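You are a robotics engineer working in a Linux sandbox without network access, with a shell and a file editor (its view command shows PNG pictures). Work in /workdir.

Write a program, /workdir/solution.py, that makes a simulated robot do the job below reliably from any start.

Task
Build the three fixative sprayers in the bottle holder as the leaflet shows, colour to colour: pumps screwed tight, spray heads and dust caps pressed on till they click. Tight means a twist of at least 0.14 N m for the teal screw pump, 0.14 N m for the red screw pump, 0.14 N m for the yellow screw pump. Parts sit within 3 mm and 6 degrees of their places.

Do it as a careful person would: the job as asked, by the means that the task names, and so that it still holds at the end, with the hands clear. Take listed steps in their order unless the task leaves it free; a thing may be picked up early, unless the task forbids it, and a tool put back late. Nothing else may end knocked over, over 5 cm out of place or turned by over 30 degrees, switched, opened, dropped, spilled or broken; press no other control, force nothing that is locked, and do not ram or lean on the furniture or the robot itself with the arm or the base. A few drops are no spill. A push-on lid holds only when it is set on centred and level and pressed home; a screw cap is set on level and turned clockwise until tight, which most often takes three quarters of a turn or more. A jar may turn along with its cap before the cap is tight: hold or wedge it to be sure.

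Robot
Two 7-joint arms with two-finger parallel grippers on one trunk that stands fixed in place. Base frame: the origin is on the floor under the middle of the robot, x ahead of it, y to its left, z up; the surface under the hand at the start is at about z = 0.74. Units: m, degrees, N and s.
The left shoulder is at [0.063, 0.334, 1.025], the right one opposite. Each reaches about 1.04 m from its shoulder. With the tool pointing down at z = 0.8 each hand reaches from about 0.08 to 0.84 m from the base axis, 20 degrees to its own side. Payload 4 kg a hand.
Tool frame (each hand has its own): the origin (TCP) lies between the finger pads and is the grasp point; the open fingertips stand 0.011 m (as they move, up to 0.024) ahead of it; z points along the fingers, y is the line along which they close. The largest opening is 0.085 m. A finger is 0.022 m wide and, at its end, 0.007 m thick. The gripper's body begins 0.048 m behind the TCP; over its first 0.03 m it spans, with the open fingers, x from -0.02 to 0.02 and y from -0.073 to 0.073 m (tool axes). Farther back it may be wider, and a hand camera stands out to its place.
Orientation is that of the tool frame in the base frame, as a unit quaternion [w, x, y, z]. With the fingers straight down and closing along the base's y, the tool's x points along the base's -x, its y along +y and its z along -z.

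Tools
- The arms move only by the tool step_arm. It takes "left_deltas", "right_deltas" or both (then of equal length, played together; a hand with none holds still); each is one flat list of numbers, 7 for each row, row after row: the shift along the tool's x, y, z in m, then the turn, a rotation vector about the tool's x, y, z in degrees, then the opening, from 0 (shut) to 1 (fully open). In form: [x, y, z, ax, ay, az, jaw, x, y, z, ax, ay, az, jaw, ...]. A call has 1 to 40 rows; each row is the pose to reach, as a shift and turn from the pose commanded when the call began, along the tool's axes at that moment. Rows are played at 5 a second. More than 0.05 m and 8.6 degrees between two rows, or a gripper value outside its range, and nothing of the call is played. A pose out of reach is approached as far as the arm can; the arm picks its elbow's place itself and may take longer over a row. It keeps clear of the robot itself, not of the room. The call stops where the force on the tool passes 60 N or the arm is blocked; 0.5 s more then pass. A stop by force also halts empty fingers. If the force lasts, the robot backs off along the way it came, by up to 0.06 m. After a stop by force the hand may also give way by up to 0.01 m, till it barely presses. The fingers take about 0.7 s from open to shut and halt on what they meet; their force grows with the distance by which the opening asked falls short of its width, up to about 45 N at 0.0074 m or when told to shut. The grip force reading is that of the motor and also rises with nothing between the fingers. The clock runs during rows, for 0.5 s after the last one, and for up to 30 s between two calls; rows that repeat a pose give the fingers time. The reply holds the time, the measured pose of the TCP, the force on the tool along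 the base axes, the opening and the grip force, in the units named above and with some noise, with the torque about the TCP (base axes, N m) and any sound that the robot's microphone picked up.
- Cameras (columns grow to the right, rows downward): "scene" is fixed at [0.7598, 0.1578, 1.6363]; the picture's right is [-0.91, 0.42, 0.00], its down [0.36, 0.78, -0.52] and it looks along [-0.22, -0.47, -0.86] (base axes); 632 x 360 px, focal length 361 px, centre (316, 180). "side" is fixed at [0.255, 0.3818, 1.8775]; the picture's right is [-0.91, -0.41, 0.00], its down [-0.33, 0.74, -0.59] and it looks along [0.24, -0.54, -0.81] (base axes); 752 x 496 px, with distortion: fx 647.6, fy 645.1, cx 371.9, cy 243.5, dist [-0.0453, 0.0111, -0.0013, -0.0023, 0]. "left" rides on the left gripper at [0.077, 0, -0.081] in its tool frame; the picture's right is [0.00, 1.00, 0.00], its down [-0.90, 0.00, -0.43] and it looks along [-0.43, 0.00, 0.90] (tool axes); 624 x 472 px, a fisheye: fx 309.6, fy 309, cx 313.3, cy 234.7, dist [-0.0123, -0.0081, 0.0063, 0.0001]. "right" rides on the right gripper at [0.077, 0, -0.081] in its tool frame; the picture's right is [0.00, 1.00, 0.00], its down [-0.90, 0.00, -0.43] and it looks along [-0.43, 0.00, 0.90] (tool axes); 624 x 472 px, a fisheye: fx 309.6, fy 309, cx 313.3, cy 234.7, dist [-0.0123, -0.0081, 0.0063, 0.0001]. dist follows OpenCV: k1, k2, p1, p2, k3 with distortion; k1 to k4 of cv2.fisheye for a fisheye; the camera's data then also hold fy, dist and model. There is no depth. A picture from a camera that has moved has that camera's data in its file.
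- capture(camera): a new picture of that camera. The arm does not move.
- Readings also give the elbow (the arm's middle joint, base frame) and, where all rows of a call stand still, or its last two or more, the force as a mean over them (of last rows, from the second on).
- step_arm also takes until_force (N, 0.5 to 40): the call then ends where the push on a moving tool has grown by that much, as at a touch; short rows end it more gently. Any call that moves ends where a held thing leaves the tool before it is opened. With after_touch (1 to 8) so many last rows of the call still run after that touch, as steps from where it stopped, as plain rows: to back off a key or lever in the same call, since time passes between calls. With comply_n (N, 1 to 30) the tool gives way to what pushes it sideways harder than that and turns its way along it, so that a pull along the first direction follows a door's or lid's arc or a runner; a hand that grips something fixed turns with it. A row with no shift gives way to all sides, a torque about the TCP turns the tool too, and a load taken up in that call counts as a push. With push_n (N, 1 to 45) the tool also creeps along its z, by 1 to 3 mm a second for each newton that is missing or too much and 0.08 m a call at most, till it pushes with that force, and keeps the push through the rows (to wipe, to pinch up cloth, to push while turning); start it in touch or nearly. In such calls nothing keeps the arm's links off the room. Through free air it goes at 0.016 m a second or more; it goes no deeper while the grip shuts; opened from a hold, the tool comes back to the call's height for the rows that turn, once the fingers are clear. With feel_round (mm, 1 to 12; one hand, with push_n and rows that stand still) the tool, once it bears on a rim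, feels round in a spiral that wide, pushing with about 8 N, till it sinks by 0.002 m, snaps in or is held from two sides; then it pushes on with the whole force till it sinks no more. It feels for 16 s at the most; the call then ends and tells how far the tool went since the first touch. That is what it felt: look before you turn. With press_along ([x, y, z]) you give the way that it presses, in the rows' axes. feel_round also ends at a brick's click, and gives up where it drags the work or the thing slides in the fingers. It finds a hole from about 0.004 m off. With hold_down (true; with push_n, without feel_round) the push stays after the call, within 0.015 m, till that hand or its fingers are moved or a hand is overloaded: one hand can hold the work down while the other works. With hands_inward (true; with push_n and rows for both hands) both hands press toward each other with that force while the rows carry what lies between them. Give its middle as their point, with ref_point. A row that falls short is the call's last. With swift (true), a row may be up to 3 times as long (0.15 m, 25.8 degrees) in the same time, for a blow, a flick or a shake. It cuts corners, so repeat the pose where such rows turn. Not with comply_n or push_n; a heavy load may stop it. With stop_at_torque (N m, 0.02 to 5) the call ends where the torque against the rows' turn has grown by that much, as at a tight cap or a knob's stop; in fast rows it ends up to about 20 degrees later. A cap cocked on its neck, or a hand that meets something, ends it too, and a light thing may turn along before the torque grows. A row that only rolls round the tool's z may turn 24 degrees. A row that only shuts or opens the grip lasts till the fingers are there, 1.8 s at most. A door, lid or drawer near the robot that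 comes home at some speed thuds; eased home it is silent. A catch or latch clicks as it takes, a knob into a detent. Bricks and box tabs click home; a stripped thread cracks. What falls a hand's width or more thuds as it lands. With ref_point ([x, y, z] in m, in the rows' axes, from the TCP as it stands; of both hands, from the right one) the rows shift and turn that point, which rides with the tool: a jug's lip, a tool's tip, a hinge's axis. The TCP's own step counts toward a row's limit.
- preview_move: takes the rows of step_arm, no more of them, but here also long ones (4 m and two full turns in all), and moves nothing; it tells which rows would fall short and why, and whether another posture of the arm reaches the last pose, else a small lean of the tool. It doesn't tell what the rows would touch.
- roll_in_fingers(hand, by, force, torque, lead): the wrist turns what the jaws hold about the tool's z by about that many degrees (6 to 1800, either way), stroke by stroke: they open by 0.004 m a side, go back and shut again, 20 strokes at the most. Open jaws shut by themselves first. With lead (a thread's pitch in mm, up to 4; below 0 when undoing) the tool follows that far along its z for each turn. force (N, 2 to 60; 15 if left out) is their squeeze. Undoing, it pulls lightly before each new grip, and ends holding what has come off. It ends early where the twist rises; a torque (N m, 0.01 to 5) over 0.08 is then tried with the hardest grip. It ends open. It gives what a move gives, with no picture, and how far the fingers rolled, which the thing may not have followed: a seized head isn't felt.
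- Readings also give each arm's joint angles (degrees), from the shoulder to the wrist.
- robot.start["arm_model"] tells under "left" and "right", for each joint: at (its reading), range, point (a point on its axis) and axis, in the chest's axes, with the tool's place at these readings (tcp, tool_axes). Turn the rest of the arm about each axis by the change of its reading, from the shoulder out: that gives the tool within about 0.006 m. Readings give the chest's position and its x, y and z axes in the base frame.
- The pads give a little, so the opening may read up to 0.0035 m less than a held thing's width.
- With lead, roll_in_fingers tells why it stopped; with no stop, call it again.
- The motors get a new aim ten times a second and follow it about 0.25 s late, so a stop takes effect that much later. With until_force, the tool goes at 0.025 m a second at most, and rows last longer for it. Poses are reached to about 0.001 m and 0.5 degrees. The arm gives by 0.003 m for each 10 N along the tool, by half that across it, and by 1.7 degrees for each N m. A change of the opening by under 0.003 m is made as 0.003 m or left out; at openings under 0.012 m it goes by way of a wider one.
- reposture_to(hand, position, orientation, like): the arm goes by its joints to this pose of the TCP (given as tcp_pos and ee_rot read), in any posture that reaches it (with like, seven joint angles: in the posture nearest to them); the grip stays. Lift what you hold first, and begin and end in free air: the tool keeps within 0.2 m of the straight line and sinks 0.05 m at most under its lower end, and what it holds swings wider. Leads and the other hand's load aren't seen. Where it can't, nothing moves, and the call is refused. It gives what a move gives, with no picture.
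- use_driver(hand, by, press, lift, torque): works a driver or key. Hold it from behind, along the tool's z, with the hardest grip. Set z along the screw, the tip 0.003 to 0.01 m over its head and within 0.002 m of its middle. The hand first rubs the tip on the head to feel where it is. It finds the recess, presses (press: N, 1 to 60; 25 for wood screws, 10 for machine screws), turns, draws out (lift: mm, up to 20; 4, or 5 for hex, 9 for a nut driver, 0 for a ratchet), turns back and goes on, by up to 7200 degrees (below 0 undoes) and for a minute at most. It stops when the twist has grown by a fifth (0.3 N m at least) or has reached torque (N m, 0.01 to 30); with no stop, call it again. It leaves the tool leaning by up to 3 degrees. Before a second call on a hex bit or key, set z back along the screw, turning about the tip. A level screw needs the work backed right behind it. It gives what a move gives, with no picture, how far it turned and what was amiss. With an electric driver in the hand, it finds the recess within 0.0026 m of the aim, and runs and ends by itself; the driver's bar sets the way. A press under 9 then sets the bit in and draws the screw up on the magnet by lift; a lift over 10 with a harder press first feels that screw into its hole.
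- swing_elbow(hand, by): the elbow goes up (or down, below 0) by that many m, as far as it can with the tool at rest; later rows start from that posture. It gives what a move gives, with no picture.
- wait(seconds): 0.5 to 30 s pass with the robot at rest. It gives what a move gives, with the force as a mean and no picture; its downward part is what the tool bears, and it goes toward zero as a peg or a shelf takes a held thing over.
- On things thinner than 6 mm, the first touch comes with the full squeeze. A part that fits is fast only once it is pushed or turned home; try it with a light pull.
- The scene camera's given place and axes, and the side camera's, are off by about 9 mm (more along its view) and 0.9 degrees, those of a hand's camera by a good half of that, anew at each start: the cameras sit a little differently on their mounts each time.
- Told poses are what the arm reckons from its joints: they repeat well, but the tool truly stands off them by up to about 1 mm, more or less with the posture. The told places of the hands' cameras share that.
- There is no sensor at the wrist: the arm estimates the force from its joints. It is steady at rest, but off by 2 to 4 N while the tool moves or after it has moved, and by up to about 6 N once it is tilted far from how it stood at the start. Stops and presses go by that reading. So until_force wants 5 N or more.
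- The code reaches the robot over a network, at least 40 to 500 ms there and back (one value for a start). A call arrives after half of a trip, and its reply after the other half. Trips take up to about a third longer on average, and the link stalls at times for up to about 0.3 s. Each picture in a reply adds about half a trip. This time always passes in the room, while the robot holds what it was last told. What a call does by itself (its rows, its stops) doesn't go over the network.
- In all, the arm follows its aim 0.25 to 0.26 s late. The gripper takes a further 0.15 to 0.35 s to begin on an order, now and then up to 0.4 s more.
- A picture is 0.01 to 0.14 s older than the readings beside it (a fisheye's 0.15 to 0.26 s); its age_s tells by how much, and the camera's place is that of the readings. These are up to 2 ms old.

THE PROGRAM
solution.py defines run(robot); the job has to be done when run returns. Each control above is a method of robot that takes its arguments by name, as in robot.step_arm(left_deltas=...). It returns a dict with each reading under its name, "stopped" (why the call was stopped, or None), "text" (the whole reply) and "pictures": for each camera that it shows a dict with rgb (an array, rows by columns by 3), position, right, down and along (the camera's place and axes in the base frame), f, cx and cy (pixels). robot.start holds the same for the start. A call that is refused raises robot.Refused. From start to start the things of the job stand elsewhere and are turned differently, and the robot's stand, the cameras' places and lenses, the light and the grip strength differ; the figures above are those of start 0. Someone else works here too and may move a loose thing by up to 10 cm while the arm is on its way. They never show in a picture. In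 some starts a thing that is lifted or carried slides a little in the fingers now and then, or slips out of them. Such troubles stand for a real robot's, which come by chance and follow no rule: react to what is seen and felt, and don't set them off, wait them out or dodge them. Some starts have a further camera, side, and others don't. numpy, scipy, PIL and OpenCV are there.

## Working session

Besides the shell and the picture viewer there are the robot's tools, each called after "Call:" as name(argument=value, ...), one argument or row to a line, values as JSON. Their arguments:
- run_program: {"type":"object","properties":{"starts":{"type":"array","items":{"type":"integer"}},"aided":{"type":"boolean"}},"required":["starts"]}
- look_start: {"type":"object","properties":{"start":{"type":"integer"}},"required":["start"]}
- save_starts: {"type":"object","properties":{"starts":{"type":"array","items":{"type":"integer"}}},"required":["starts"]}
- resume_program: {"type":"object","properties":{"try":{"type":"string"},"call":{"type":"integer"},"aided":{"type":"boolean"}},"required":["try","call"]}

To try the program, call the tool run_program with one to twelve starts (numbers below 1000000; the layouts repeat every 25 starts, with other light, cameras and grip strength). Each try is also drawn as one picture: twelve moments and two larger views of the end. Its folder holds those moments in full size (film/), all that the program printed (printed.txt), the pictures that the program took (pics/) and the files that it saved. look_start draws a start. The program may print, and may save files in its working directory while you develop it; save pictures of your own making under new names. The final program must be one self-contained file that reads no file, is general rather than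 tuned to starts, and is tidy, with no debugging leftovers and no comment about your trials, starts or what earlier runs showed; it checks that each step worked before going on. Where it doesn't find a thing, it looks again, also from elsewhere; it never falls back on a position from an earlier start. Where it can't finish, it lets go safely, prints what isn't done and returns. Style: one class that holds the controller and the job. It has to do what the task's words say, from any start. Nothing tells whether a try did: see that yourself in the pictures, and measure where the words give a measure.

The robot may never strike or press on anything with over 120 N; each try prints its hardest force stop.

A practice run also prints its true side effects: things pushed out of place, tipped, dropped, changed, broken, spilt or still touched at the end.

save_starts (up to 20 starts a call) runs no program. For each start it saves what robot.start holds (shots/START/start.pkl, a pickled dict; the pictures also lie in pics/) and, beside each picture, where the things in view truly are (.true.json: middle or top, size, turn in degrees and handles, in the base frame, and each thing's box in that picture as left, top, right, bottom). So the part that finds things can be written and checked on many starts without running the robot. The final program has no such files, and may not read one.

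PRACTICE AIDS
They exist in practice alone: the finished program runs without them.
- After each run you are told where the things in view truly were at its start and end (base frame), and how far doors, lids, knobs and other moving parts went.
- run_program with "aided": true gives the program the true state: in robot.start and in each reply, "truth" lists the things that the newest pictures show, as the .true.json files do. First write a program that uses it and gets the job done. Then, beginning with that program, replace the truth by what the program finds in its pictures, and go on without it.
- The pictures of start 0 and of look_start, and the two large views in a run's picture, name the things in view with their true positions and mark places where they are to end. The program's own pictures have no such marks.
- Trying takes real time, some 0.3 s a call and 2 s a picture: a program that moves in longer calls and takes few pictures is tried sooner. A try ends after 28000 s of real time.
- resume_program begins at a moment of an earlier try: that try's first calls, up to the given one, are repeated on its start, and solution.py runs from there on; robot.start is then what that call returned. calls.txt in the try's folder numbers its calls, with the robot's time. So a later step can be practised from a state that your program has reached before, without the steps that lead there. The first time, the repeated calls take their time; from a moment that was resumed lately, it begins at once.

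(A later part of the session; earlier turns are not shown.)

```bash
cd /workdir && cat src/a_head.py src/b_init.py src/g_job.py src/z_run.py
```

```text
"""Builds the three fixative sprayers in the bottle holder, colour to colour.

The right arm does the work. Its camera is calibrated on the holder, and every thing is found by
fitting a model of its outline to that camera's pictures. Lengths are in m, angles in degrees.
"""
from copy import copy
from functools import cache
from itertools import permutations, product
from types import SimpleNamespace

import cv2
import numpy as np
from scipy import ndimage
from scipy.spatial.transform import Rotation

UP = np.array([0.0, 0.0, 1.0])
DOWN = np.diag([-1.0, 1.0, -1.0])
FULL_OPENING = 0.085
CAMERA_IN_TOOL, CAMERA_AIM = np.array([0.077, 0.0, -0.081]), np.array([-0.43, 0.0, 0.903])
NOMINAL_TABLE = 0.74

# Channels of the evidence that is drawn from a picture. OWN stands for a part's own colour,
# PALE for white plastic that may look brighter or darker than what lies behind it.
COLOURS = ('teal', 'red', 'yellow')
WHITE, DARK, WOOD, OWN, PALE = 3, 4, 5, -1, -2

# Parts are stacks of cylinders (from, to, radius, surface), measured along the axis from the
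# middle of the coloured piece. The axis points up in the finished sprayer.
PROFILES = {
    'bottle': ((-0.0555, -0.0255, 0.0197, WHITE), (-0.0255, 0.0255, 0.0197, OWN), (0.0255, 0.0295, 0.0197, WHITE),
               (0.0295, 0.0335, 0.018, WHITE), (0.0335, 0.0375, 0.0148, WHITE), (0.0375, 0.0565, 0.0098, WHITE)),
    'pump': ((-0.0868, -0.024, 0.0019, WHITE), (-0.024, -0.0078, 0.004, WHITE), (-0.0078, 0.0078, 0.0145, OWN),
             (0.0078, 0.015, 0.0094, OWN), (0.015, 0.0247, 0.002, WHITE)),
    'head': ((-0.0078, 0.0078, 0.0072, OWN),),
    'cap': ((-0.0142, 0.0142, 0.0121, OWN),),
}
ORDER, SMALL = tuple(PROFILES), ('head', 'cap')
PARTS = tuple(product(ORDER, range(3)))

# Per part: the radius of its opening, and the share of its outline that pictures have to confirm.
BORES = {'bottle': 0.0073, 'head': 0.003, 'cap': 0.011}
LEAST_MATCH = {'bottle': 0.35, 'pump': 0.4, 'head': 0.5, 'cap': 0.5}

# Per part: its height over the holder's top when it is home, how much higher it is at the first
# touch, and how high over its home it waits before it is lowered.
SEAT = {'bottle': 0.0335, 'pump': 0.084, 'head': 0.11, 'cap': 0.108}
TOUCH = {'bottle': 0.0, 'pump': 0.006, 'head': 0.006, 'cap': 0.001}
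HOVER = {'bottle': 0.05, 'pump': 0.115, 'head': 0.04, 'cap': 0.05}

# Per part: where it may be taken, as (point on its axis, width there, depth behind the fingertips).
# It goes into the sprayer by the first of these; the others, and a grip from end to end, serve to
# get it out of a tight corner.
HOLDS = {
    'bottle': ((0.018, 0.0394, 0.012), (0.053, 0.0196, 0.006), (-0.03, 0.0394, 0.008)),
    'pump': ((0.0, 0.029, 0.0065), (0.0, 0.029, 0.0035), (-0.027, 0.008, 0.005), (-0.042, 0.004, 0.005),
             (-0.06, 0.004, 0.005), (-0.08, 0.004, 0.005), (0.0255, 0.004, 0.004)),
    'head': ((0.0, 0.0144, 0.005), (0.0055, 0.0144, 0.0035), (-0.0055, 0.0144, 0.0035)),
    'cap': ((0.003, 0.0242, 0.005), (0.0115, 0.0242, 0.0035), (-0.0115, 0.0242, 0.0035)),
}
END_TO_END = {'head': ((0.0, 0.0156, 0.004),), 'cap': ((0.0, 0.0284, 0.004),)}

# Angles between the hand and a part's axis: those with which a lying or a standing part can go
# into the sprayer, and all that are tried for merely moving it.
LEANING_TILTS = (45, 55, 65, 70)
FITTING_TILTS = {'bottle': (0, 15, 30, 45, 55), 'pump': LEANING_TILTS, 'head': (0, 8, 15), 'cap': (0, 8, 15)}
TILTS = (0, 15, 30, 45, 55, 65, 80, 90, 100, 115, 125, 135, 150, 165, 180)

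# How far a held part may be off: shifts along and turns about the tool's axes.
SLIDES = {'bottle': (0.003, 0.001, 0.005, 0.5, 8, 0.5), 'pump': (0.002, 0.001, 0.0003, 0.3, 0.1, 0.3),
          'head': (0.002, 0.0015, 0.0001, 0.1, 0.1, 0.1), 'cap': (0.002, 0.0015, 0.0001, 0.1, 0.1, 0.1)}

# Pumps are turned by the step above their collar, with the fingertips standing on the collar.
COLLAR_TOP, STEP_WIDTH, STROKE = 0.0078, 0.019, 288
RUN_DOWN_PUSH, TIGHTENING_PUSH = 12, 45

# Twists (N m): what the task asks, the margin for the noise of the reading, and where a stroke stops.
TIGHT, TWIST_DOUBT, MOST_TWIST = 0.14, 0.08, 0.42

# Each step of the leaflet goes through the colours in rounds, with some tries for each part.
ROUNDS, TRIES = 2, 5

# Places (x, y) and turns (yaw, tilt) from which the whole table is seen.
SURVEY = ((0.58, -0.6, 90, 0), (0.58, -0.35, 90, 0), (0.58, -0.1, 90, 0), (0.6, -0.05, 180, -15), (0.6, -0.33, 180, 0),
          (0.6, -0.6, 180, -15), (0.58, -0.55, 270, 0), (0.58, -0.28, 270, 0), (0.56, -0.02, 270, 0))

# The holder's origin is the middle of its top face, the stand's that of its rail,
# the leaflet's the middle of its lower edge.
HOLDER_HEIGHT, SOCKET_DEPTH, SOCKET_PITCH, SOCKET_RADIUS = 0.03, 0.022, 0.085, 0.0225
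LABEL_OFFSET, LABEL_HALF = -0.032, (0.006, 0.03)
STAND_HEIGHT, RAIL_HALF = 0.092, (0.085, 0.022)
LEAFLET_HALF_WIDTH, LEAFLET_LEAN = 0.21, 30


def unit(vector):
    vector = np.asarray(vector, float)
    return vector / (np.linalg.norm(vector, axis=-1, keepdims=True) + 1e-12)


def about(axis, degrees):
    """Rotation matrices about a coordinate axis (0, 1, 2), for one angle or an array of them."""
    angle = np.radians(np.asarray(degrees, float))
    matrix = np.zeros(angle.shape + (3, 3))
    i, j = (axis + 1) % 3, (axis + 2) % 3
    matrix[..., axis, axis] = 1
    matrix[..., i, i] = matrix[..., j, j] = np.cos(angle)
    matrix[..., j, i] = np.sin(angle)
    matrix[..., i, j] = -np.sin(angle)
    return matrix


def angle_between(a, b):
    return np.degrees(np.arccos(np.clip(np.sum(unit(a) * unit(b), axis=-1), -1, 1)))


def frame_along(axis):
    """A right-handed frame (columns) with the given third axis; the first is level if it can be."""
    first = unit(np.cross(UP if abs(axis[2]) < 0.9 else [0.0, 1.0, 0.0], axis))
    return np.column_stack([first, np.cross(axis, first), axis])


def ramp(value, low, high):
    return np.clip((value - low) / (high - low), 0, 1)


def name_of(kind, colour):
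    return f'{COLOURS[colour]} {kind}'


class SprayerBuilder:
    """Controller and job: looks, plans, moves, and checks each step."""

    def __init__(self, robot):
        self.robot = robot
        self.state = robot.start
        self.mount = np.zeros(6)
        self.table = NOMINAL_TABLE
        self.wall = -np.inf
        self.table_tint = None
        self.cell = 0.003
        self.grid = np.dstack(np.mgrid[0.21:1.05:self.cell, -1.05:0.24:self.cell])
        self.holder = self.stand = self.leaflet = None
        self.parts = {}
        self.clutter = []
        self.region = None
        self.sprayers = {}
        self.done = set()
        self.held = None
        self.lost_at = {}
        self.refuted = []
        self.misses = []
        self.strain = None
        self.clicked = False
        self.opening = FULL_OPENING
        model = robot.start['arm_model']['right']
        points = np.array(model['point'])
        self.shoulder = np.array(robot.start['chest position']) + [*points[0, :2], points[1, 2]]
        self.links = np.linalg.norm(np.diff([*points[[1, 3, 5]], model['tcp']], axis=0), axis=1)
        self.joint_ranges = np.array(model['range'])

    @staticmethod
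    def finger_reach(width):
        """How far the fingertips stand ahead of the TCP at an opening."""
        return np.sqrt(0.0571 ** 2 - (0.0376 - (FULL_OPENING - width) / 2) ** 2) - 0.032

    def hand_spheres(self, width):
        """Spheres that fill the hand and wrist at an opening: centres in the tool frame, and radii."""
        tip, pad = self.finger_reach(width), width / 2
        corner, knuckle = np.array([pad + 0.024, tip - 0.053]), np.array([0.056 + 0.12 * width, tip - 0.094])
        finger = [(0.011, pad + y, tip - z, 0.0) for y, z in ((0, 0), (0.007, 0), (0.0135, 0.007), (0, 0.01))]
        finger += [(0.0, pad + 0.0035, tip - 0.0035, 0.0035)]
        finger += [(0.005, pad + 0.007, tip - z, 0.007) for z in (0.01, 0.02, 0.03, 0.04)]
        finger += [(0.011, pad + 0.009, tip - 0.048, 0.009), (0.011, pad / 2 + 0.008, tip - 0.068, 0.009)]
        finger += [(0.005, *(corner + share * (knuckle - corner)), 0.011) for share in (0, 0.33, 0.67, 1)]
        spheres = [(sx * x, sy * y, z, r) for x, y, z, r in finger for sx in (1, -1) for sy in (1, -1)]
        spheres += [(0, y, z, 0.02) for y, z in ((-0.008, -0.068), (0.008, -0.068), (-0.024, -0.085), (0.024, -0.085))]
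        spheres += [(*(0.028 * out[:2]), -0.112, 0.012) for out in about(2, np.arange(0, 360, 45))[:, :, 0]]
        spheres += [(0, 0, -z, 0.041) for z in np.arange(0.14, 0.29, 0.025)] + [(0, 0, -0.31, 0.06)]
        spheres += [(-0.04, 0, -0.104, 0.029), (0.083, 0, -0.1, 0.022), (0.055, 0, -0.118, 0.01)]
        spheres += [(0.06, y, -0.155, 0.025) for y in (-0.025, 0, 0.025)]
        spheres = np.unique(np.array(spheres).round(5) + 0.0, axis=0)
        return spheres[:, :3], spheres[:, 3]

    # ------------------------------------------------------------------ looking round

    def look_from(self, place, turn):
        """A list with the picture from a pose; empty if the hand cannot go there."""
        pose = self.within_reach(place, turn, 0.0)
        roomy = self.clearance(*pose, FULL_OPENING, self.solids(), self.held) > 0.03
        self.opening = self.opening if self.held else FULL_OPENING
        return [self.look()] if roomy and self.joints(*pose)[1] > 5 and self.travel(*pose) else []

    def look_at(self, target, distance, yaw, tilt):
        turn = about(2, yaw) @ about(1, -tilt) @ DOWN
        return self.look_from(target - turn @ (CAMERA_IN_TOOL + distance * CAMERA_AIM), turn)

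    def survey(self, shift=(0.0, 0.0, 0.0)):
        return [view for x, y, yaw, tilt in SURVEY
                for view in self.look_from(np.array([x, y, self.table + 0.28]) + shift,
                                           about(2, yaw) @ about(1, -tilt) @ DOWN)]

    def explore(self):
        """Finds the holder, calibrates the camera on it, and then finds everything else."""
        views = self.survey()
        self.holder = self.find_holder(views)
        if self.holder is None:
            views += self.survey((-0.05, 0.1, 0.0))
            self.holder = self.find_holder(views)
        if self.holder is None:
            raise RuntimeError('the bottle holder was not found')
        for yaw, tilt in ((270, 20), (180, -25), (90, 20), (90, -35)):
            views += self.look_at(self.holder.centre, 0.3, yaw, tilt)
        self.calibrate(views)
        self.wall, self.stand, self.leaflet = self.find_wall(views), self.find_stand(views), self.find_leaflet(views)
        if self.stand is None or self.leaflet is None:
            views += self.survey((-0.05, -0.08, 0.0))
            self.stand, self.leaflet = self.stand or self.find_stand(views), self.leaflet or self.find_leaflet(views)
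        self.find_clutter(views)
        self.find_parts(views, PARTS)
        self.lost_at = {key: self.holder.centre for key in PARTS if key not in self.parts}
        places = np.array([thing.centre[:2] for thing in (self.holder, *self.parts.values())])
        self.region = places.min(axis=0) - 0.01, places.max(axis=0) + 0.01

    def close_view(self, part, heading):
        """A list with a near picture of a part, looking about along a heading; empty if none can be had."""
        solids = self.solids(without=[part])
        for distance, tilt, aside in product((0.18, 0.25), (28, 15, 0, -20), (0, 25, -25)):
            aim = about(2, heading + aside) @ about(1, -tilt) @ DOWN @ CAMERA_AIM
            if self.distance(part.centre - np.linspace(0.02, distance, 20)[:, None] * aim, solids).min() > 0.006:
                views = self.look_at(part.centre, distance, heading + aside, tilt)
                if views:
                    return views
        return []

    def examine(self, key):
        """Checks a loose part from close by, and which way round it is. False if it is not there.

        A part whose outline fits only weakly stays in doubt.
        """
        part = self.parts[key]
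        standing = abs(part.axes[2, 2]) > 0.99
        heading = 90 if standing else np.degrees(np.arctan2(part.axes[1, 2], part.axes[0, 2]))
        views = [view for turn in (0, 90, 180) for view in self.close_view(part, heading + turn)]
        leaning = about(2, np.arange(0, 360, 60)) @ about(1, 35) @ UP if part.kind in SMALL else ()
        expected = [part, *(self.part(*key, part.centre, axis) for axis in leaning)]
        seen = views and self.guess_part(*key, part.centre, views, part.kind != 'bottle' or not standing, expected)
        if not seen or seen.match < 0.8 * LEAST_MATCH[part.kind]:
            self.refuted.append(self.parts.pop(key))
            return False
        if part.kind in SMALL and self.hollowness(seen, 1, views) > self.hollowness(seen, -1, views):
            seen.axes = frame_along(-seen.axes[:, 2])
        self.parts[key] = seen
        if seen.match > LEAST_MATCH[part.kind] + 0.15:
            del self.lost_at[key]
        return True

    def spot(self, key, views):
        """Looks in pictures for all parts that are missing or have moved. True if a certain one is surely found."""
        for other, part in self.parts.items():
            near = self.views_of(part.centre, views, 4)
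            if near and np.linalg.norm(near[0].origin - part.centre) < 0.36 and self.match(part, near) < 0.35:
                self.lost_at[other] = part.centre
        for _ in range(3):
            doubtful = {other: part for other, part in self.parts.items() if other in self.lost_at}
            self.find_parts(views, [other for other in PARTS if not self.on_sprayer(*other)
                                    and (other in doubtful or other not in self.parts)], toppled=True)
            self.parts = {**doubtful, **self.parts}
            if key not in self.parts or self.examine(key):
                break
        return key not in self.lost_at

    def search(self, key):
        """Looks for a part that is not where it was: round that place first, then over the whole table.

        A doubtful find counts only when nothing better shows anywhere.
        """
        near, views = np.array([*self.lost_at[key][:2], self.table + 0.02]), []
        for yaw, tilt in ((90, 5), (180, -20), (270, 5), (135, 25), (225, 25)):
            views += self.look_at(near, 0.3, yaw, tilt)
        if views and self.spot(key, views):
            return True
        if np.linalg.norm((near - self.seat(*key).centre)[:2]) < 0.04:
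            self.inspect(*key)
        for shift in ((0.0, 0.0, 0.0), (-0.16, -0.12, -0.03)):
            if self.on_sprayer(*key):
                self.parts.pop(key, None)
                break
            views += self.survey(shift)
            if views and self.spot(key, views):
                break
            self.lost_at.update({other: part.centre for other, part in self.parts.items() if other[1] == key[1]})
        return key in self.parts

    def locate(self, key):
        """Makes sure of a loose part's place. False if it is not found."""
< truncated lines 295-347 >
...colour)} slipped out of the fingers.')
            self.lose((self.held.kind, self.held.colour), self.pose()[0])
            self.held = None
        return self.held is not None

    def measure_hold(self, view):
        """Checks how the held part sits in the fingers, and hides it in the picture. False if that is unsure."""
        place, turn = self.pose()
        seen, close = self.carried(self.held, place, turn), copy(view)
        close.free = view.lit
        seen.profile = [(*piece[:3], PALE if piece[3] == WHITE else OWN) for piece in seen.profile]
        self.fit(seen, [close], SLIDES[seen.kind], turn, reaches=(14, 8, 4, 2))
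        centres, radii = self.part_spheres(seen)
        self.cover(view, centres, 1.3 * radii + 0.001)
        seen = self.in_tool(seen, place, turn)
        shift = np.linalg.norm(seen.centre - self.held.centre)
        if seen.match < 0.75 * LEAST_MATCH[seen.kind] or (seen.kind in SMALL and shift > 0.003):
            return False
        self.held.centre, self.held.axes = seen.centre, seen.axes
        return True

    def pose_for(self, target, turn):
        """The pose nearest to a turn of the hand that has the held part at a target."""
        axis, wanted = turn @ self.held.axes[:, 2], target.axes[:, 2]
        turn = Rotation.from_rotvec(unit(np.cross(axis, wanted)) * angle_between(axis, wanted),
                                    degrees=True).as_matrix() @ turn
        return target.centre - turn @ self.held.centre, turn

    def release(self, opening):
        """Opens the fingers and draws them back along their own line."""
        standoff, self.held = self.standoff(self.held), None
        self.grip(opening)
        place, turn = self.pose()
        self.move(place - standoff * turn[:, 2], stride=0.012)

    def put_down(self):
        """Lays the held part on the open table."""
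        key = self.held.kind, self.held.colour
        for targets in self.rests(self.held):
            placing = self.best_placing(self.held, self.held.width, targets)
            if placing and self.travel(placing.place + 0.05 * UP, placing.turn):
                self.move(placing.place - 0.003 * UP, placing.turn, stride=0.005, until_force=6)
                if self.still_held():
                    self.parts[key], self.lost_at[key] = placing.target, placing.target.centre
                    self.release(placing.opening)
            if not self.still_held():
                return
        self.let_go()

    def let_go(self):
        """Lowers the held part onto whatever is below it, and only then opens the fingers."""
        key, (place, turn) = (self.held.kind, self.held.colour), self.pose()
        self.move(np.array([*place[:2], self.table + 0.02]), turn, stride=0.005, until_force=6)
        self.lose(key, self.pose()[0])
        self.release(self.held.width + 0.012)

    def make_room(self, part):
        """Carries the nearest loose neighbour of a part that cannot be gripped to the open table."""
        gaps = {key: self.distance(self.part_spheres(other)[0], self.solids_of(part)).min()
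                for key, other in self.parts.items() if other is not part}
        for key in sorted(gaps, key=gaps.get):
            grasp = gaps[key] < 0.08 and self.plan(self.parts[key], to_sprayer=False)
            if grasp:
                if self.take(key, grasp):
                    self.put_down()
                return
        self.lose((part.kind, part.colour), part.centre)

    # ------------------------------------------------------------------ building

    def see_sprayer(self, views, kind, colour):
        """Fits a sprayer, built up to a part of the given kind, to pictures."""
        spread = (0.0015, 0.0015, 0.0002, 0.01, 0.01, 0.01)
        return self.fit(self.sprayer(kind, colour), views, spread, reaches=(8, 4, 2))

    def see_top(self, views, kind, colour):
        """Fits a part that sits on its sprayer, home or a little higher, to pictures."""
        tops = [self.seat(kind, colour, raised) for raised in (0.0, 0.003, 0.006)]
        for top in tops:
            top.profile = [piece for piece in top.profile if piece[1] > 0]
            self.fit(top, views, (0.0007, 0.0007, 0.002, 0.01, 0.01, 0.01), reaches=(5, 3, 2))
        return max(tops, key=lambda top: top.match)

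    def on_sprayer(self, kind, colour):
        return colour in self.sprayers and ORDER.index(self.sprayers[colour].kind) >= ORDER.index(kind)

    def inspect(self, kind, colour):
        """Looks at a sprayer from the side and notes whether a part is on it. True if that part is home."""
        views, top, home = [], None, self.seat(kind, colour).centre
        for yaw in (300, 60, 270, 90):
            if top is None or (top.match < 0.5 and len(views) < 2):
                views += self.look_at(np.array([*home[:2], self.table + 0.13]), 0.2, yaw, 32)
                if views:
                    self.sprayers[colour] = self.see_sprayer(views, 'bottle', colour)
                    top = self.see_top(views, kind, colour)
        if top is None:
            return False
        if top.match > 0.35:
            self.sprayers[colour] = self.sprayer(kind, colour, max(0.0, top.centre[2] - home[2]))
            return top.centre[2] < home[2] + 0.002
        print(f'The {name_of(kind, colour)} is not seen in its place.')
        self.lost_at[kind, colour] = home
        if kind == 'bottle':
            del self.sprayers[colour]
        else:
            self.sprayers[colour] = self.sprayer(ORDER[ORDER.index(kind) - 1], colour)
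        return False

    def lower_in(self, place, turn, above):
        """Lowers a bottle or a pump onto its seat. Where it meets a rim, it tries again a little aside."""
        ahead, across = unit(np.cross(turn[:, 1], UP)), unit(turn[:, 1] * [1, 1, 0])

        def lower(start, end):
            self.move(start, turn)
            self.move(end - 0.008 * UP, turn, stride=0.005, until_force=6)
            return self.pose()[0][2] - place[2] if self.still_held() else 0.0

        short = lower(above, place)
        for aside in (0.007 * ahead, -0.007 * ahead):
            if short > 0.03:
                self.move(np.array([*self.pose()[0][:2], above[2]]), turn)
                short = lower(above + aside, place)
        for aside in 0.002 * np.array([ahead, -ahead, across, -across, 1.8 * ahead, -1.8 * ahead]):
            if 0.0035 < short < 0.03:
                short = lower(place + aside + (short + 0.004) * UP, place + aside)
        return self.still_held() and short < 0.0035

    def press_on(self, place, turn, above):
        """Presses a head or a cap on, as hard as the fingers can hold it. False if it is stopped too high."""
        self.move(above, turn)
        self.clicked = False
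        if not self.ease_to(place + 0.003 * UP, turn, 6):
            return False
        self.bear_down(28, until_click=True, lowest=place[2] - TOUCH[self.held.kind] - 0.003)
        self.ease_off()
        return self.still_held()

    def insert(self):
        """Brings the held part into its sprayer and lets go of it there. True if it got there."""
        kind, colour = self.held.kind, self.held.colour
        placing = self.best_placing(self.held, self.held.width, [self.seat(kind, colour)])
        if placing is None or not self.travel(placing.place + HOVER[kind] * UP, placing.turn):
            return False
        view = self.look()
        if not self.measure_hold(view):
            return False
        if kind != 'bottle':
            below = self.see_sprayer([view], self.sprayers[colour].kind, colour)
            if below.match > 0.4:
                self.sprayers[colour] = below
        place, turn = self.pose_for(self.seat(kind, colour, TOUCH[kind]), placing.turn)
        above = place + (HOVER[kind] - 0.018) * UP
        if not (self.lower_in if kind in ('bottle', 'pump') else self.press_on)(place, turn, above):
            self.move(above + 0.015 * UP, turn, stride=0.01)
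            return False
        self.sprayers[colour] = self.sprayer(kind, colour, TOUCH[kind])
        self.release(placing.opening)
        return True

    def stroke(self, force, wedge):
        """Turns the gripped pump by one stroke, pressed down and wedged aside.

        Gives the twist that it took, and the height of the hand at the end.
        """
        twists, aside = [], wedge * self.holder.axes[:, 0]
        self.bear_down(force)
        if wedge:
            place, turn = self.pose()
            self.step([self.rows_to(place + aside, turn)] * 2)
            self.strain.ahead += aside
        pieces, per_row = (6, 8) if force > RUN_DOWN_PUSH else (2, 24)
        for _ in range(pieces):
            before = self.twist()
            if not self.roll(STROKE / pieces, per_row, push_n=force, stop_at_torque=MOST_TWIST):
                twists = [before + MOST_TWIST] if 'torque' in self.state['stopped'] else [-np.inf]
                break
            twists.append(self.twist())
        height = self.pose()[0][2]
        self.ease_off()
        return np.mean(twists[-4:]), height

    def grip_step(self, place, turn):
        """Shuts the fingers on the step of a pump, a little lower or higher if they miss it. True if they have it."""
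        for _ in range(4):
            self.ease_to(place, turn)
            self.grip(STEP_WIDTH - 0.008)
            error = self.width() - STEP_WIDTH
            if abs(error) < 0.003:
                return True
            self.grip(STEP_WIDTH + 0.016)
            place = place + np.copysign(0.0025, error) * UP
        return False

    def screw(self, colour):
        """Runs a pump down its thread and tightens it. Pressing on it keeps the bottle from turning along."""
        home = self.seat('bottle', colour).centre
        home[2] = self.seat('pump', colour).centre[2] + COLLAR_TOP + self.finger_reach(STEP_WIDTH)
        wound = about(2, STROKE / 2 - self.joints(home, about(2, 180) @ DOWN)[0][6] + 180) @ DOWN
        self.opening, raised, idle, tight = STEP_WIDTH + 0.016, self.sprayers[colour].raised, [], False
        above = home + 0.04 * UP, wound
        if not self.travel(*above) or (self.wrist_flipped() and not self.go_by_joints(*above)) or self.wrist_flipped():
            return False
        strokes = [(RUN_DOWN_PUSH, 0.0)] * 6 + [(TIGHTENING_PUSH, wedge) for wedge in (0.0, -0.003, 0.003, -0.004)]
        while strokes and not tight and self.grip_step(home + (raised + 0.0005) * UP, wound):
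            force, wedge = strokes.pop(0)
            idle.append(self.twist())
            twist, height = self.stroke(force, wedge)
            sunk, raised = home[2] + raised - height, height - home[2]
            self.grip(STEP_WIDTH + 0.016)
            idle.append(self.twist())
            twist -= np.mean(idle)
            tight = force == TIGHTENING_PUSH and twist > TIGHT + TWIST_DOUBT and raised < 0.0025
            if len(strokes) <= 6 and sunk < 0.001:
                strokes = strokes[-4:]
            if tight:
                print(f'The {COLOURS[colour]} pump is tight at {twist:.2f} N m.')
            else:
                self.move(home + (raised + 0.006) * UP)
                self.unwind(wound)
                idle.append(self.twist())
        self.move(home + 0.05 * UP)
        return tight

    def unwind(self, wound):
        """Rolls the open hand back, against the clock, to a turn."""
        change = wound.T @ self.pose()[1]
        angle = (np.degrees(np.arctan2(change[1, 0], change[0, 0])) + 20) % 360 - 20
        self.roll(-angle / 2)
        self.roll(-angle / 2)

    def press_from_above(self, kind, colour):
        """Presses a head or a cap home with the shut fingertips. True if it clicked or was home already."""
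        seat = self.seat(kind, colour)
        home = seat.centre + (seat.profile[-1][1] + self.finger_reach(0.0)) * UP
        turn, self.opening, self.clicked = about(2, 180) @ DOWN, 0.0, False
        if not self.travel(home + 0.04 * UP, turn):
            return False
        self.move(home + (TOUCH[kind] + 0.004) * UP, turn, stride=0.005, until_force=6)
        self.bear_down(53, until_click=True, lowest=home[2] - 0.004)
        self.ease_off()
        self.move(home + 0.04 * UP, turn)
        return self.clicked or self.strain.force > 50

    def fetch(self, key):
        """Finds a part and takes it to its sprayer, or else to a place where it is easier to grip."""
        if not self.locate(key):
            return
        grasp = self.plan(self.parts[key])
        if grasp is None:
            self.make_room(self.parts[key])
        elif self.take(key, grasp) and not (grasp.direct and self.insert()) and self.still_held():
            if grasp.direct:
                print(f'The {name_of(*key)} did not go in and is set down for a new grip.')
            self.put_down()

    def fit_part(self, kind, colour):
        """One try at getting a part into its sprayer. True when it is home and fast."""
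        if self.still_held():
            self.put_down()
        self.clicked = False
        if not self.on_sprayer(kind, colour):
            self.fetch((kind, colour))
        if not self.on_sprayer(kind, colour):
            return False
        if self.inspect(kind, colour) and (kind == 'bottle' or (kind != 'pump' and self.clicked)):
            return True
        if kind == 'bottle' or not self.on_sprayer(kind, colour):
            return False
        fast = self.screw(colour) if kind == 'pump' else self.press_from_above(kind, colour)
        return self.inspect(kind, colour) and fast

    def attempt(self, action, *arguments):
        """Gives an action's result; False, with a note of the reason, if it could not be carried out."""
        try:
            return action(*arguments)
        except (RuntimeError, ValueError, self.robot.Refused) as error:
            print('Stopped:', error)
            return False

    def build(self):
        """Follows the leaflet: all bottles, then the pumps, the spray heads and the dust caps."""
        self.park_other_arm()
        self.explore()
        for step, kind in enumerate(ORDER):
            for _, colour in product(range(ROUNDS), range(3)):
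                due = (kind, colour) not in self.done and (step == 0 or (ORDER[step - 1], colour) in self.done)
                if due and any(self.attempt(self.fit_part, kind, colour) for _ in range(TRIES)):
                    self.done.add((kind, colour))

    def finish(self):
        """Empties the hand and takes it clear of the work."""
        if self.still_held():
            self.let_go()
        self.opening = FULL_OPENING
        self.travel(self.shoulder + [0.42, 0.0, 0.03], about(2, 180) @ DOWN)

    def run(self):
        self.attempt(self.build)
        self.attempt(self.finish)
        missing = [name_of(*key) for key in PARTS if key not in self.done]
        print('Not done: ' + ', '.join(missing) if missing else 'All three sprayers are built.')


def run(robot):
    SprayerBuilder(robot).run()
```

```bash
cd /workdir && cat src/d_find.py src/f_plan.py; cat x_slip.py; cat sm.py
```

```text
    def views_of(self, place, views, count):
        """The nearest pictures in which no fixture hides a place."""
        solids, ranked = self.solids(parts=False), []
        for view in views:
            line = place + np.linspace(0.04, 0.6, 30)[:, None] * (view.origin - place)
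            if self.in_sight(view, self.project(view, place)) and self.distance(line, solids).min() > 0:
                ranked.append((np.linalg.norm(view.origin - place), len(ranked), view))
        return [view for *_, view in sorted(ranked)[:count]]

    def guess_part(self, kind, colour, place, views, toppled, expected=()):
        """The best fitting pose of a part near a spot of its colour.

        `toppled` also tries odd poses, and `expected` holds further poses to try.
        """
        yaws = about(2, np.arange(0, 360, 15))[:, :, 0]
        radius, foot = max(piece[2] for piece in PROFILES[kind]), -PROFILES[kind][0][0]
        if kind == 'pump':
            rises = (0, -0.35, -0.8, 0.35, 0.8) if toppled else (0, -0.35, -0.8)
            poses = [(radius * UP, level + rise * UP) for level in yaws for rise in rises]
        elif kind == 'bottle' and toppled:
            poses = [(radius * UP + shift * level, level) for level in yaws for shift in (-0.012, 0, 0.012)]
        elif kind == 'bottle':
            poses = [(foot * UP + shift, UP) for shift in [np.zeros(3), *0.008 * yaws[::3]]]
        else:
            poses = [(foot * UP, UP)] + [(radius * UP, level) for level in yaws[:12:2] if toppled]
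        lift = max(0.0, place[2] - self.table - 0.02) if kind != 'bottle' else 0.0
        if kind != 'pump' and self.overlap(self.holder, np.array([*place[:2], self.table + 0.015]), 0.0):
            floors = [HOLDER_HEIGHT] + [HOLDER_HEIGHT - SOCKET_DEPTH] * (kind == 'bottle')
            poses, lift = [(offset + floor * UP, axis) for floor in floors for offset, axis in poses], 0.0
        base = np.array([*place[:2], self.table + lift])
        options = [self.part(kind, colour, base + offset, axis) for offset, axis in poses]
        if len(options) > 3:
            options = options[:1] + sorted(options[1:], key=lambda part: -self.match(part, views[:3], 2.5))[:3]
        options += [copy(part) for part in expected if abs(part.axes[2, 2]) < 0.99]
        for part in options:
            sway = 0.01 if part.axes[2, 2] > 0.99 else 10
            self.fit(part, views, (0.006, 0.006, 0.002 + lift, sway, sway, sway), reaches=(8, 4, 2))

        def likelihood(part):
            upright, leaning = part.axes[2, 2] > 0.9999, kind in SMALL and abs(part.axes[2, 2]) > 0.25
            return part.match + (0.05 if upright else -0.06 * leaning)

        return max(options, key=likelihood)

    def smooth(self, plan, size):
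        return cv2.GaussianBlur(plan, (0, 0), size / self.cell)

    def spots(self, plan, height, spacing, floor):
        """The peaks of a plan view that lie outside all known things, strongest first."""
        points = np.dstack([self.grid, np.full(plan.shape, self.table + height)])
        plan, spots = plan * (self.distance(points, self.solids()) > 0.003), []
        while plan.max() > floor and len(spots) < 24:
            spots.append(points[np.unravel_index(plan.argmax(), plan.shape)])
            plan[np.linalg.norm(points - spots[-1], axis=-1) < spacing] = 0
        return spots

    def find_clutter(self, views):
        """Notes long coloured things that are no part of the job, so that the hand keeps off them."""
        points = np.dstack([self.grid, np.full(self.grid.shape[:2], self.table + 0.018)])
        coloured = self.plan_view(views, self.table + 0.018)[..., :3].max(axis=-1) > 0.5
        labels, count = ndimage.label(coloured & (self.distance(points, self.solids(parts=False)) > 0.02))
        for label in range(1, count + 1):
            blob = points[labels == label]
            middle = blob.mean(axis=0)
            if np.linalg.norm(blob - middle, axis=1).max() > 0.06:
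                axes = np.linalg.svd(blob - middle, full_matrices=False)[2].T
                half = np.abs((blob - middle) @ axes).max(axis=0) + [0.01, 0.005, 0.018]
                if half[1] < 0.025:
                    self.clutter.append((middle, axes, half))

    def without_known(self, view):
        """A picture in which the sprayers and the parts whose places are known are hidden."""
        view = copy(view)
        for part in (*self.parts.values(), *self.sprayers.values()):
            centres, radii = self.part_spheres(part)
            self.cover(view, centres, 1.1 * radii)
        return view

    def candidates(self, plan_at, colour, toppled):
        """Spots where a part of a colour may be: the kinds to try, whether in odd poses, and the place.

        `plan_at` gives the plan view at a height over the table. A part that fell (`toppled`) is also
        looked for on top of the holder and the stand.
        """
        def blobs(surface, height, size):
            return self.smooth(plan_at(height)[..., surface], size)

        for floor in (0.0, HOLDER_HEIGHT) if toppled else (0.0,):
            shoulders = blobs(WHITE, floor + 0.088, 0.008) - blobs(WHITE, floor + 0.088, 0.03)
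            for place in self.spots(shoulders * np.sqrt(blobs(colour, floor + 0.04, 0.012)), floor + 0.088, 0.03, 0.04):
                yield ['bottle'], False, place
        small = ('cap', 'head', 'pump')
        searches = [(small, 0.012, 0.0035, 0.016, 0.2), (['bottle'], 0.012, 0.01, 0.03, 0.25),
                    (['bottle'], 0.04, 0.01, 0.03, 0.4), (small, 0.04, 0.0035, 0.016, 0.4),
                    (small, 0.104, 0.0035, 0.016, 0.5)]
        for kinds, height, size, spacing, least in searches if toppled else searches[:1]:
            for place in self.spots(blobs(colour, height, size), height, spacing, least):
                yield kinds, toppled, place

    def find_parts(self, views, wanted, toppled=False):
        """Looks for the wanted parts (kind, colour) in several pictures and notes those that it finds."""
        for key in wanted:
            self.parts.pop(key, None)
        views, options = [self.without_known(view) for view in views], []
        plan_at = cache(lambda height: self.plan_view(views, self.table + height, 0.5))
        for colour in range(3):
            for kinds, odd, place in self.candidates(plan_at, colour, toppled):
                near = self.views_of(place, views, 6)
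                for kind in kinds:
                    settled = any(part.colour == colour and part.match > LEAST_MATCH[part.kind] + 0.25
                                  and (part.kind == kind or self.overlap(part, place, 0.006)) for part in options)
                    if (kind, colour) in wanted and near and not settled:
                        part = self.guess_part(kind, colour, place, near, odd)
                        part.match -= 0.3 * sum(np.linalg.norm(other.centre - part.centre) < 0.015
                                                for other in self.refuted if other.kind == kind)
                        options.append(part)
        for part in sorted(options, key=lambda option: -option.match):
            taken = any(self.overlap(other, part.centre, 0.003) for other in self.parts.values())
            if part.match > LEAST_MATCH[part.kind] and (part.kind, part.colour) not in self.parts and not taken:
                self.parts[part.kind, part.colour] = part

    def overlap(self, thing, place, margin):
        return self.distance(place[None], self.solids_of(thing))[0] < margin

    # ------------------------------------------------------------------ room to move

    @staticmethod
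    def solids_of(thing):
        """A thing as boxes or cylinders: (centre, axes, half sizes); a cylinder has a radius and a half length."""
        if thing.kind not in PROFILES:
            return [(thing.centre + thing.axes @ middle, thing.axes @ axes, np.array(half))
                    for middle, half, axes in thing.boxes]
        return [(thing.centre + (low + high) / 2 * thing.axes[:, 2], thing.axes, np.array([radius, (high - low) / 2]))
                for low, high, radius, _ in thing.profile]

    def solids(self, parts=True, without=(), near=None):
        """All that is known to stand on the table, as boxes and cylinders."""
        things = [self.holder, self.stand, self.leaflet, *self.sprayers.values()] + [*self.parts.values()] * parts
        solids = [solid for thing in things if thing and not any(thing is other for other in without)
                  for solid in self.solids_of(thing)] + self.clutter * parts
        return [solid for solid in solids if near is None or self.distance(near, [solid], 0.3) < 0.3]

    @staticmethod
    def distance(points, solids, within=0.1):
        """The distance of each point from the nearest solid, up to `within`; below zero inside one."""
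        flat = points.reshape(-1, 3)
        nearest = np.full(len(flat), within)
        for centre, axes, half in solids:
            local = np.abs(flat @ axes - centre @ axes)
            close = np.flatnonzero((local < half[[0, -2, -1]] + within).all(axis=1))
            local = local[close]
            if len(half) == 2:
                local = np.column_stack([np.hypot(local[:, 0], local[:, 1]), local[:, 2]])
            beyond = local - half
            gap = np.linalg.norm(np.maximum(beyond, 0), axis=1) + np.minimum(beyond.max(axis=1), 0)
            nearest[close] = np.minimum(nearest[close], gap)
        return nearest.reshape(points.shape[:-1])

    # ------------------------------------------------------------------ planning

    @staticmethod
    def part_spheres(part):
        """Spheres along a part's axis that fill it: centres and radii."""
        heights, radii = np.array([(height, radius) for low, high, radius, _ in part.profile
                                   for height in np.arange(low + min(radius, high - low) / 2, high, 0.008)]).T
        return part.centre + heights[:, None] * part.axes[:, 2], radii

    @staticmethod
    def carried(part, place, turn):
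        """A part that is given in a frame, as seen from outside that frame."""
        moved = copy(part)
        moved.centre, moved.axes = place + turn @ part.centre, turn @ part.axes
        return moved

    def in_tool(self, part, place, turn):
        return self.carried(part, -place @ turn, turn.T)

    def lack_of_height(self, places, turns, width):
        """By how much poses have to be raised to keep the fingertips off the table."""
        tips = places[..., 2] + self.finger_reach(width) * turns[..., 2, 2]
        corners = tips - 0.011 * np.abs(turns[..., 2, 0]) - (width / 2 + 0.011) * np.abs(turns[..., 2, 1])
        return np.maximum(0, self.table + 0.003 - corners)

    def best_pose(self, places, turns, ways, width, solids, merit):
        """The best of several poses at which the hand opens or shuts on a width, or None if none will do.

        `ways` holds, per pose, the shifts from it that the hand has to pass on its way in and out.
        """
        passed, lean = places[:, None] + ways, angle_between(turns[..., 2], -UP)
        angles, slack = self.joints(passed, turns[:, None])
        slack = slack.min(axis=1)
        merit = merit + 2 * ramp(slack, 5, 30) - lean / 60 - np.abs(angles[:, 0, 6]) / 400
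        usable = np.flatnonzero((slack > 5) & (lean < 72) & np.isfinite(merit))
        gaps = self.clearance(places[usable], turns[usable], width + 0.007, solids)
        rough = (merit[usable] + 5 * np.sqrt(ramp(gaps, 0, 0.016)))[gaps > 0.001]
        usable, best = usable[gaps > 0.001][np.argsort(-rough)[:25]], None
        for opening, worth in ((max(width + 0.018, 0.02), 1.0), (max(width + 0.007, 0.0125), 0.0)):
            gaps = self.clearance(passed[usable], turns[usable, None], opening, solids).min(axis=1)
            for index, gap, score in zip(usable, gaps, merit[usable] + worth + 5 * np.sqrt(ramp(gaps, 0, 0.016))):
                if gap > 0.001 and (best is None or score > best.score):
                    best = SimpleNamespace(place=places[index], turn=turns[index], width=width, opening=opening,
                                           score=score, gap=gap)
        return best

    def best_grasp(self, part, tilt, hold):
        """The best way to take a part by a hold, with a given angle between the hand and the part's axis."""
        anchor, width, depth = hold
        spins, across = about(2, np.arange(0, 360, 7.5)), hold in HOLDS[part.kind]
        turns = np.concatenate([part.axes @ spins @ about(int(across), signed) @ DOWN for signed in {tilt, -tilt}])
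        turns = turns[turns[:, 2, 2] < -0.3]
        small = part.kind in SMALL
        asides = 0.004 * (np.arange(-3, 4) if small else np.arange(-1, 2))
        turns, aside = np.tile(turns, (len(asides), 1, 1)), np.repeat(asides, len(turns))
        # A small part is taken with the lower corner of leaning fingers.
        along_pad = aside - 0.009 * turns[:, 2, 0] * small
        places = (part.centre + anchor * part.axes[:, 2] - along_pad[:, None] * turns[..., 0]
                  - (self.finger_reach(width) - depth) * turns[..., 2])
        lack = self.lack_of_height(places, turns, width)
        places, solids = places + lack[:, None] * UP, self.solids(without=[part], near=part.centre)
        ways = -np.linspace(0, self.standoff(part), 5)[:, None] * turns[:, None, :, 2]
        eyes = places + ways[:, -1] + turns @ CAMERA_IN_TOOL
        sight = part.centre + np.linspace(0.15, 1, 12)[:, None] * (eyes[:, None] - part.centre)
        merit = -3.0 * (self.distance(sight, solids, 0.01).min(axis=1) < 0.006)
        merit -= 2 * ramp(angle_between(eyes - part.centre, UP), 35, 65) + 200 * np.abs(aside)
        merit -= 3 * np.abs(turns[:, 2, 1]) + 0.7 * (HOLDS[part.kind].index(hold) ** 0.5 if across else 1)
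        for key, missed in self.misses:
            if key == (part.kind, part.colour):
                merit -= 3 * ramp(np.sum(turns * missed, axis=(1, 2)), 2.2, 2.9)
        merit[(lack > (0.5 * depth if across else depth + 0.003)) | (np.abs(along_pad) > 0.0085)] = -np.inf
        solids += [solid for solid in self.solids_of(part) if 2 * solid[2][0] > width + 0.002]
        return self.best_pose(places, turns, ways, width, solids, merit)

    @staticmethod
    def standoff(part):
        """How far back along the fingers the hand waits and looks before it takes a part."""
        return 0.08 if part.kind == 'bottle' else 0.06

    def best_placing(self, held, width, targets):
        """The best way to bring a part that is held (given in the tool's frame) to one of some poses."""
        placings = []
        for target in targets:
            turns = target.axes @ about(2, np.arange(0, 360, 15)) @ frame_along(held.axes[:, 2]).T
            turns = turns[np.abs(turns[:, 2, 1]) < 0.15]
            places = target.centre - turns @ held.centre
            lack, shares = self.lack_of_height(places, turns, width), np.linspace(0, 1, 4)[:, None]
            ways = np.concatenate([shares * (HOVER[held.kind] * UP + 0 * places[:, None]),
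                                   -shares * self.standoff(held) * turns[:, None, :, 2]], axis=1)
            own = [self.parts.get((held.kind, held.colour))]
            own += [self.sprayers.get(held.colour)] * bool(target.centre[2] > self.table + 0.1)
            placing = self.best_pose(places + lack[:, None] * UP, turns, ways, width,
                                     self.solids(without=own, near=target.centre),
                                     np.where(lack > 0.012, -np.inf, -200 * lack))
            if placing:
                placing.target = target
                placings.append(placing)
        return max(placings, key=lambda placing: placing.score, default=None)

    def rests(self, part):
        """Poses on the open table for a part, in groups: upright, lying, upside down."""
        points = np.dstack([self.grid, np.full(self.grid.shape[:2], self.table + 0.02)])[::5, ::5].reshape(-1, 3)
        points = points[((points[:, :2] > self.region[0]) & (points[:, :2] < self.region[1])).all(axis=1)]
        solids = self.solids(without=[self.parts.get((part.kind, part.colour))])
        reach = np.linalg.norm((points - self.shoulder)[:, :2], axis=1)
        score = self.distance(points, solids, 0.085) - 0.3 * np.maximum(0, np.abs(reach - 0.54) - 0.07)
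        score -= 0.05 * np.linalg.norm(points - self.holder.centre, axis=1)
        upright, lying, inverted = [], [], []
        for _ in range(2):
            floor = points[score.argmax()] - 0.02 * UP
            score[np.linalg.norm(points - floor, axis=1) < 0.1] = -np.inf
            inward = unit((self.shoulder - floor) * [1, 1, 0])
            for axis in about(2, [-90, -45, 0, 45, 90]) @ inward:
                lying.append(self.part(part.kind, part.colour, floor + HOLDS[part.kind][0][1] / 2 * UP, axis))
            if part.kind != 'pump':
                upright.append(self.part(part.kind, part.colour, floor - part.profile[0][0] * UP, UP))
            if part.kind in SMALL:
                inverted.append(self.part(part.kind, part.colour, floor + part.profile[-1][1] * UP, -UP))
        return [[rest for rest in group if self.distance(self.part_spheres(rest)[0], solids).min() > 0.03]
                for group in (upright, lying, inverted)]

    def plan(self, part, to_sprayer=True):
        """A grasp that takes a part straight into its sprayer; failing that, one that gives it a better rest."""
        kind, grasps, options = part.kind, {}, []
        upright = part.axes[2, 2] > 0.99
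        fitting = [(tilt, HOLDS[kind][:1]) for tilt in (FITTING_TILTS[kind] if upright else LEANING_TILTS)]
        any_way = [(tilt, HOLDS[kind]) for tilt in TILTS] + [(90, END_TO_END.get(kind, ()))]
        stages = [(fitting, [self.seat(kind, part.colour)] if to_sprayer else [])]
        stages += [(any_way, targets) for targets in self.rests(part)]
        for stage, (choices, targets) in enumerate(stages):
            for tilt, holds in choices if targets else ():
                for hold in holds:
                    if (tilt, hold) not in grasps:
                        grasps[tilt, hold] = self.best_grasp(part, tilt, hold)
                grasp = max(filter(None, (grasps[tilt, hold] for hold in holds)), key=lambda g: g.score, default=None)
                placing = grasp and self.best_placing(self.in_tool(part, grasp.place, grasp.turn), grasp.width, targets)
                if placing:
                    options.append((grasp.score + 0.3 * placing.score - 3 * stage, stage == 0, grasp))
            if any(grasp.gap > 0.005 for *_, grasp in options):
                break
        if not options:
            return None
        _, direct, grasp = max(options, key=lambda option: option[0])
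        grasp.direct = direct
        return grasp
_ins0=SprayerBuilder.insert; _TODROP=[]; _RNG=[]
def _ins1(self):
    if not _RNG:
        _RNG.append(np.random.default_rng(int(abs(self.mount[0])*1e8))); _TODROP.extend((k,int(_RNG[0].integers(3))) for k in ORDER)
    key=self.held.kind,self.held.colour
    if key in _TODROP:
        _TODROP.remove(key)
        pl=self.best_placing(self.held,self.held.width,[self.seat(*key)]); path=pl and self.route((pl.place+HOVER[key[0]]*UP,pl.turn))
        if path:
            n=int(_RNG[0].uniform(0,0.7)*len(path[0]))+1; self.follow(path[0][:n],path[1][:n])
        op=self.opening; _p('FORCED',key,self.pose()[0]); self.grip(self.held.width+0.015); self.grip(op); return False
    return _ins0(self)
SprayerBuilder.insert=_ins1
"""sm.py RUN : compact event summary"""
import sys,glob,re
for d in sorted(glob.glob(f'runs/{sys.argv[1]}*'),key=lambda d:int(d.split('start')[1])):
    out=[];cur=''
    for l in open(d+'/dev.txt'):
        s=l.strip()
        m=re.match(r'#(\d+)',s)
        if m: n=m.group(1)
        if out and m and re.search('passed its limit|blocked|leant|out of reach',s): out[-1]+=' !!FORCE#'+n
        if s.startswith('>fit_part'):
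            k=s.split()[1:]; cur=f'{k[0][0]}{k[1]}@{n}:'; out.append(cur)
        elif not out: continue
        elif s.startswith('<plan'): out[-1]+=' NOPLAN' if 'None' in s[:12] else ('' if s.endswith('True') else ' reloc')+(' gap'+re.search(r'gap (\S+)',s).group(1) if float(re.search(r'gap (\S+)',s).group(1))<0.005 else '')
        elif s.startswith('<confirm None'): out[-1]+=' GONE'
        elif s.startswith('<take False'): out[-1]+=' take!'
        elif s.startswith('<examine'): out[-1]+=' ex'+s[9]
        elif s.startswith('FORCED'): out[-1]+=' FORCED#'+n
        elif s.startswith('<search'): out[-1]+=' search'+s[8]
        elif s.startswith('<measure_hold False'): out[-1]+=' HOLD?'
        elif s.startswith('<lower_in False'): out[-1]+=' LOWER!'
        elif s.startswith('<press_on False'): out[-1]+=' PRESS!'
        elif s.startswith('<insert False'): out[-1]+=' ins!'
        elif s.startswith('<stroke'): out[-1]+=' %.2f'%float(re.search(r'-?(\d+\.?\d*|inf)',s[8:].replace('np.float64','')).group(0)) if hard else '.'
        elif s.startswith('>stroke'): hard='45' in s
        elif s.startswith('<screw False'): out[-1]+=' SCREW!'
        elif s.startswith('<press_from'): out[-1]+=' above'+s.split()[1][0]
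        elif s.startswith('<inspect'): out[-1]+='+' if 'True' in s else '-'
        elif s.startswith(('>make_room','>let_go','>turn_over')) : out[-1]+=' '+s.split()[0].upper()
        elif 'left the tool' in s or 'held thing' in s: out[-1]+=' SLIP#'+n
        elif m and ' repo ' in s: out[-1]+=' repo'
        elif m and 'snap' in s: out[-1]+=' snap'
        elif m and re.search('thud|crack',s): out[-1]+=' '+re.search('thud|crack',s).group(0)+'#'+n
        elif s.startswith('Traceback'): out[-1]+=' CRASH'
    print(d.split('/')[-1],' | '.join(out))
```

```bash
cd /workdir && sed -n 108,172p src/g_job.py
```

```text
                break
            self.lost_at.update({other: part.centre for other, part in self.parts.items() if other[1] == key[1]})
        return key in self.parts

    def locate(self, key):
        """Makes sure of a loose part's place. False if it is not found."""
        return (key in self.parts and (key not in self.lost_at or self.examine(key))) or self.search(key)

    def lose(self, key, place):
        """Forgets where a part is, and notes where to look for it."""
        self.parts.pop(key, None)
        self.lost_at[key] = place

    # ------------------------------------------------------------------ taking and putting down

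    def confirm(self, part, view):
        """A loose part's pose from a fresh picture, or None if it is no longer there."""
        seen = copy(part)
        sway = (0.01, 0.01, 0.01) if abs(part.axes[2, 2]) > 0.99 else (2, 2, 6)
        self.fit(seen, [view], (0.004, 0.004, 0.0003, *sway), reaches=(12, 6, 3, 2))
        return seen if seen.match > 0.8 * LEAST_MATCH[part.kind] else None

    def take(self, key, grasp):
        """Goes to a part, checks its place, grips it and lifts it. True if it is in the hand."""
        part = self.parts[key]
        self.opening = grasp.opening
        if not self.travel(grasp.place - self.standoff(part) * grasp.turn[:, 2], grasp.turn):
            self.misses.append((key, grasp.turn))
            return False
        seen = self.confirm(part, self.look())
        if seen is None:
            self.refuted.append(part)
            self.lose(key, part.centre)
            return False
        self.parts[key], change = seen, seen.axes @ part.axes.T
        place, turn = seen.centre + change @ (grasp.place - part.centre), change @ grasp.turn
        if np.linalg.norm(place - grasp.place) > max(0.003, 0.5 * grasp.gap):
            return False
        if self.ease_to(place, turn):
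            self.grip(grasp.width - (0.0055 if grasp.width > 0.03 else 0.008))
            if abs(self.width() - grasp.width) < 0.0025:
                self.held = self.in_tool(seen, *self.pose())
                self.held.centre[1], self.held.width = 0.0, self.width()
                axis = self.held.axes[:, 2]
                self.held.axes = frame_along(unit(axis * ([1, 0, 1] if abs(axis[1]) < 0.7 else [0, 1, 0])))
                self.lose(key, seen.centre)
                self.move(self.pose()[0] + 0.006 * UP, stride=0.003)
                self.move(self.way_out(*self.pose(), self.held, self.solids(near=place))[0], stride=0.012)
                return self.still_held()
            self.grip(grasp.opening)
        self.move(place - self.standoff(part) * turn[:, 2], turn)
        self.misses.append((key, turn))
        self.lose(key, seen.centre)
        return False

    def still_held(self):
        """Whether the part is still between the fingers; if not, it is noted as lost below the hand."""
        if self.held and ('left the tool' in self.state['text'] or abs(self.width() - self.held.width) > 0.003):
            print(f'The {name_of(self.held.kind, self.held.colour)} slipped out of the fingers.')
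            self.lose((self.held.kind, self.held.colour), self.pose()[0])
            self.held = None
        return self.held is not None

    def measure_hold(self, view):
        """Checks how the held part sits in the fingers, and hides it in the picture. False if that is unsure."""
```

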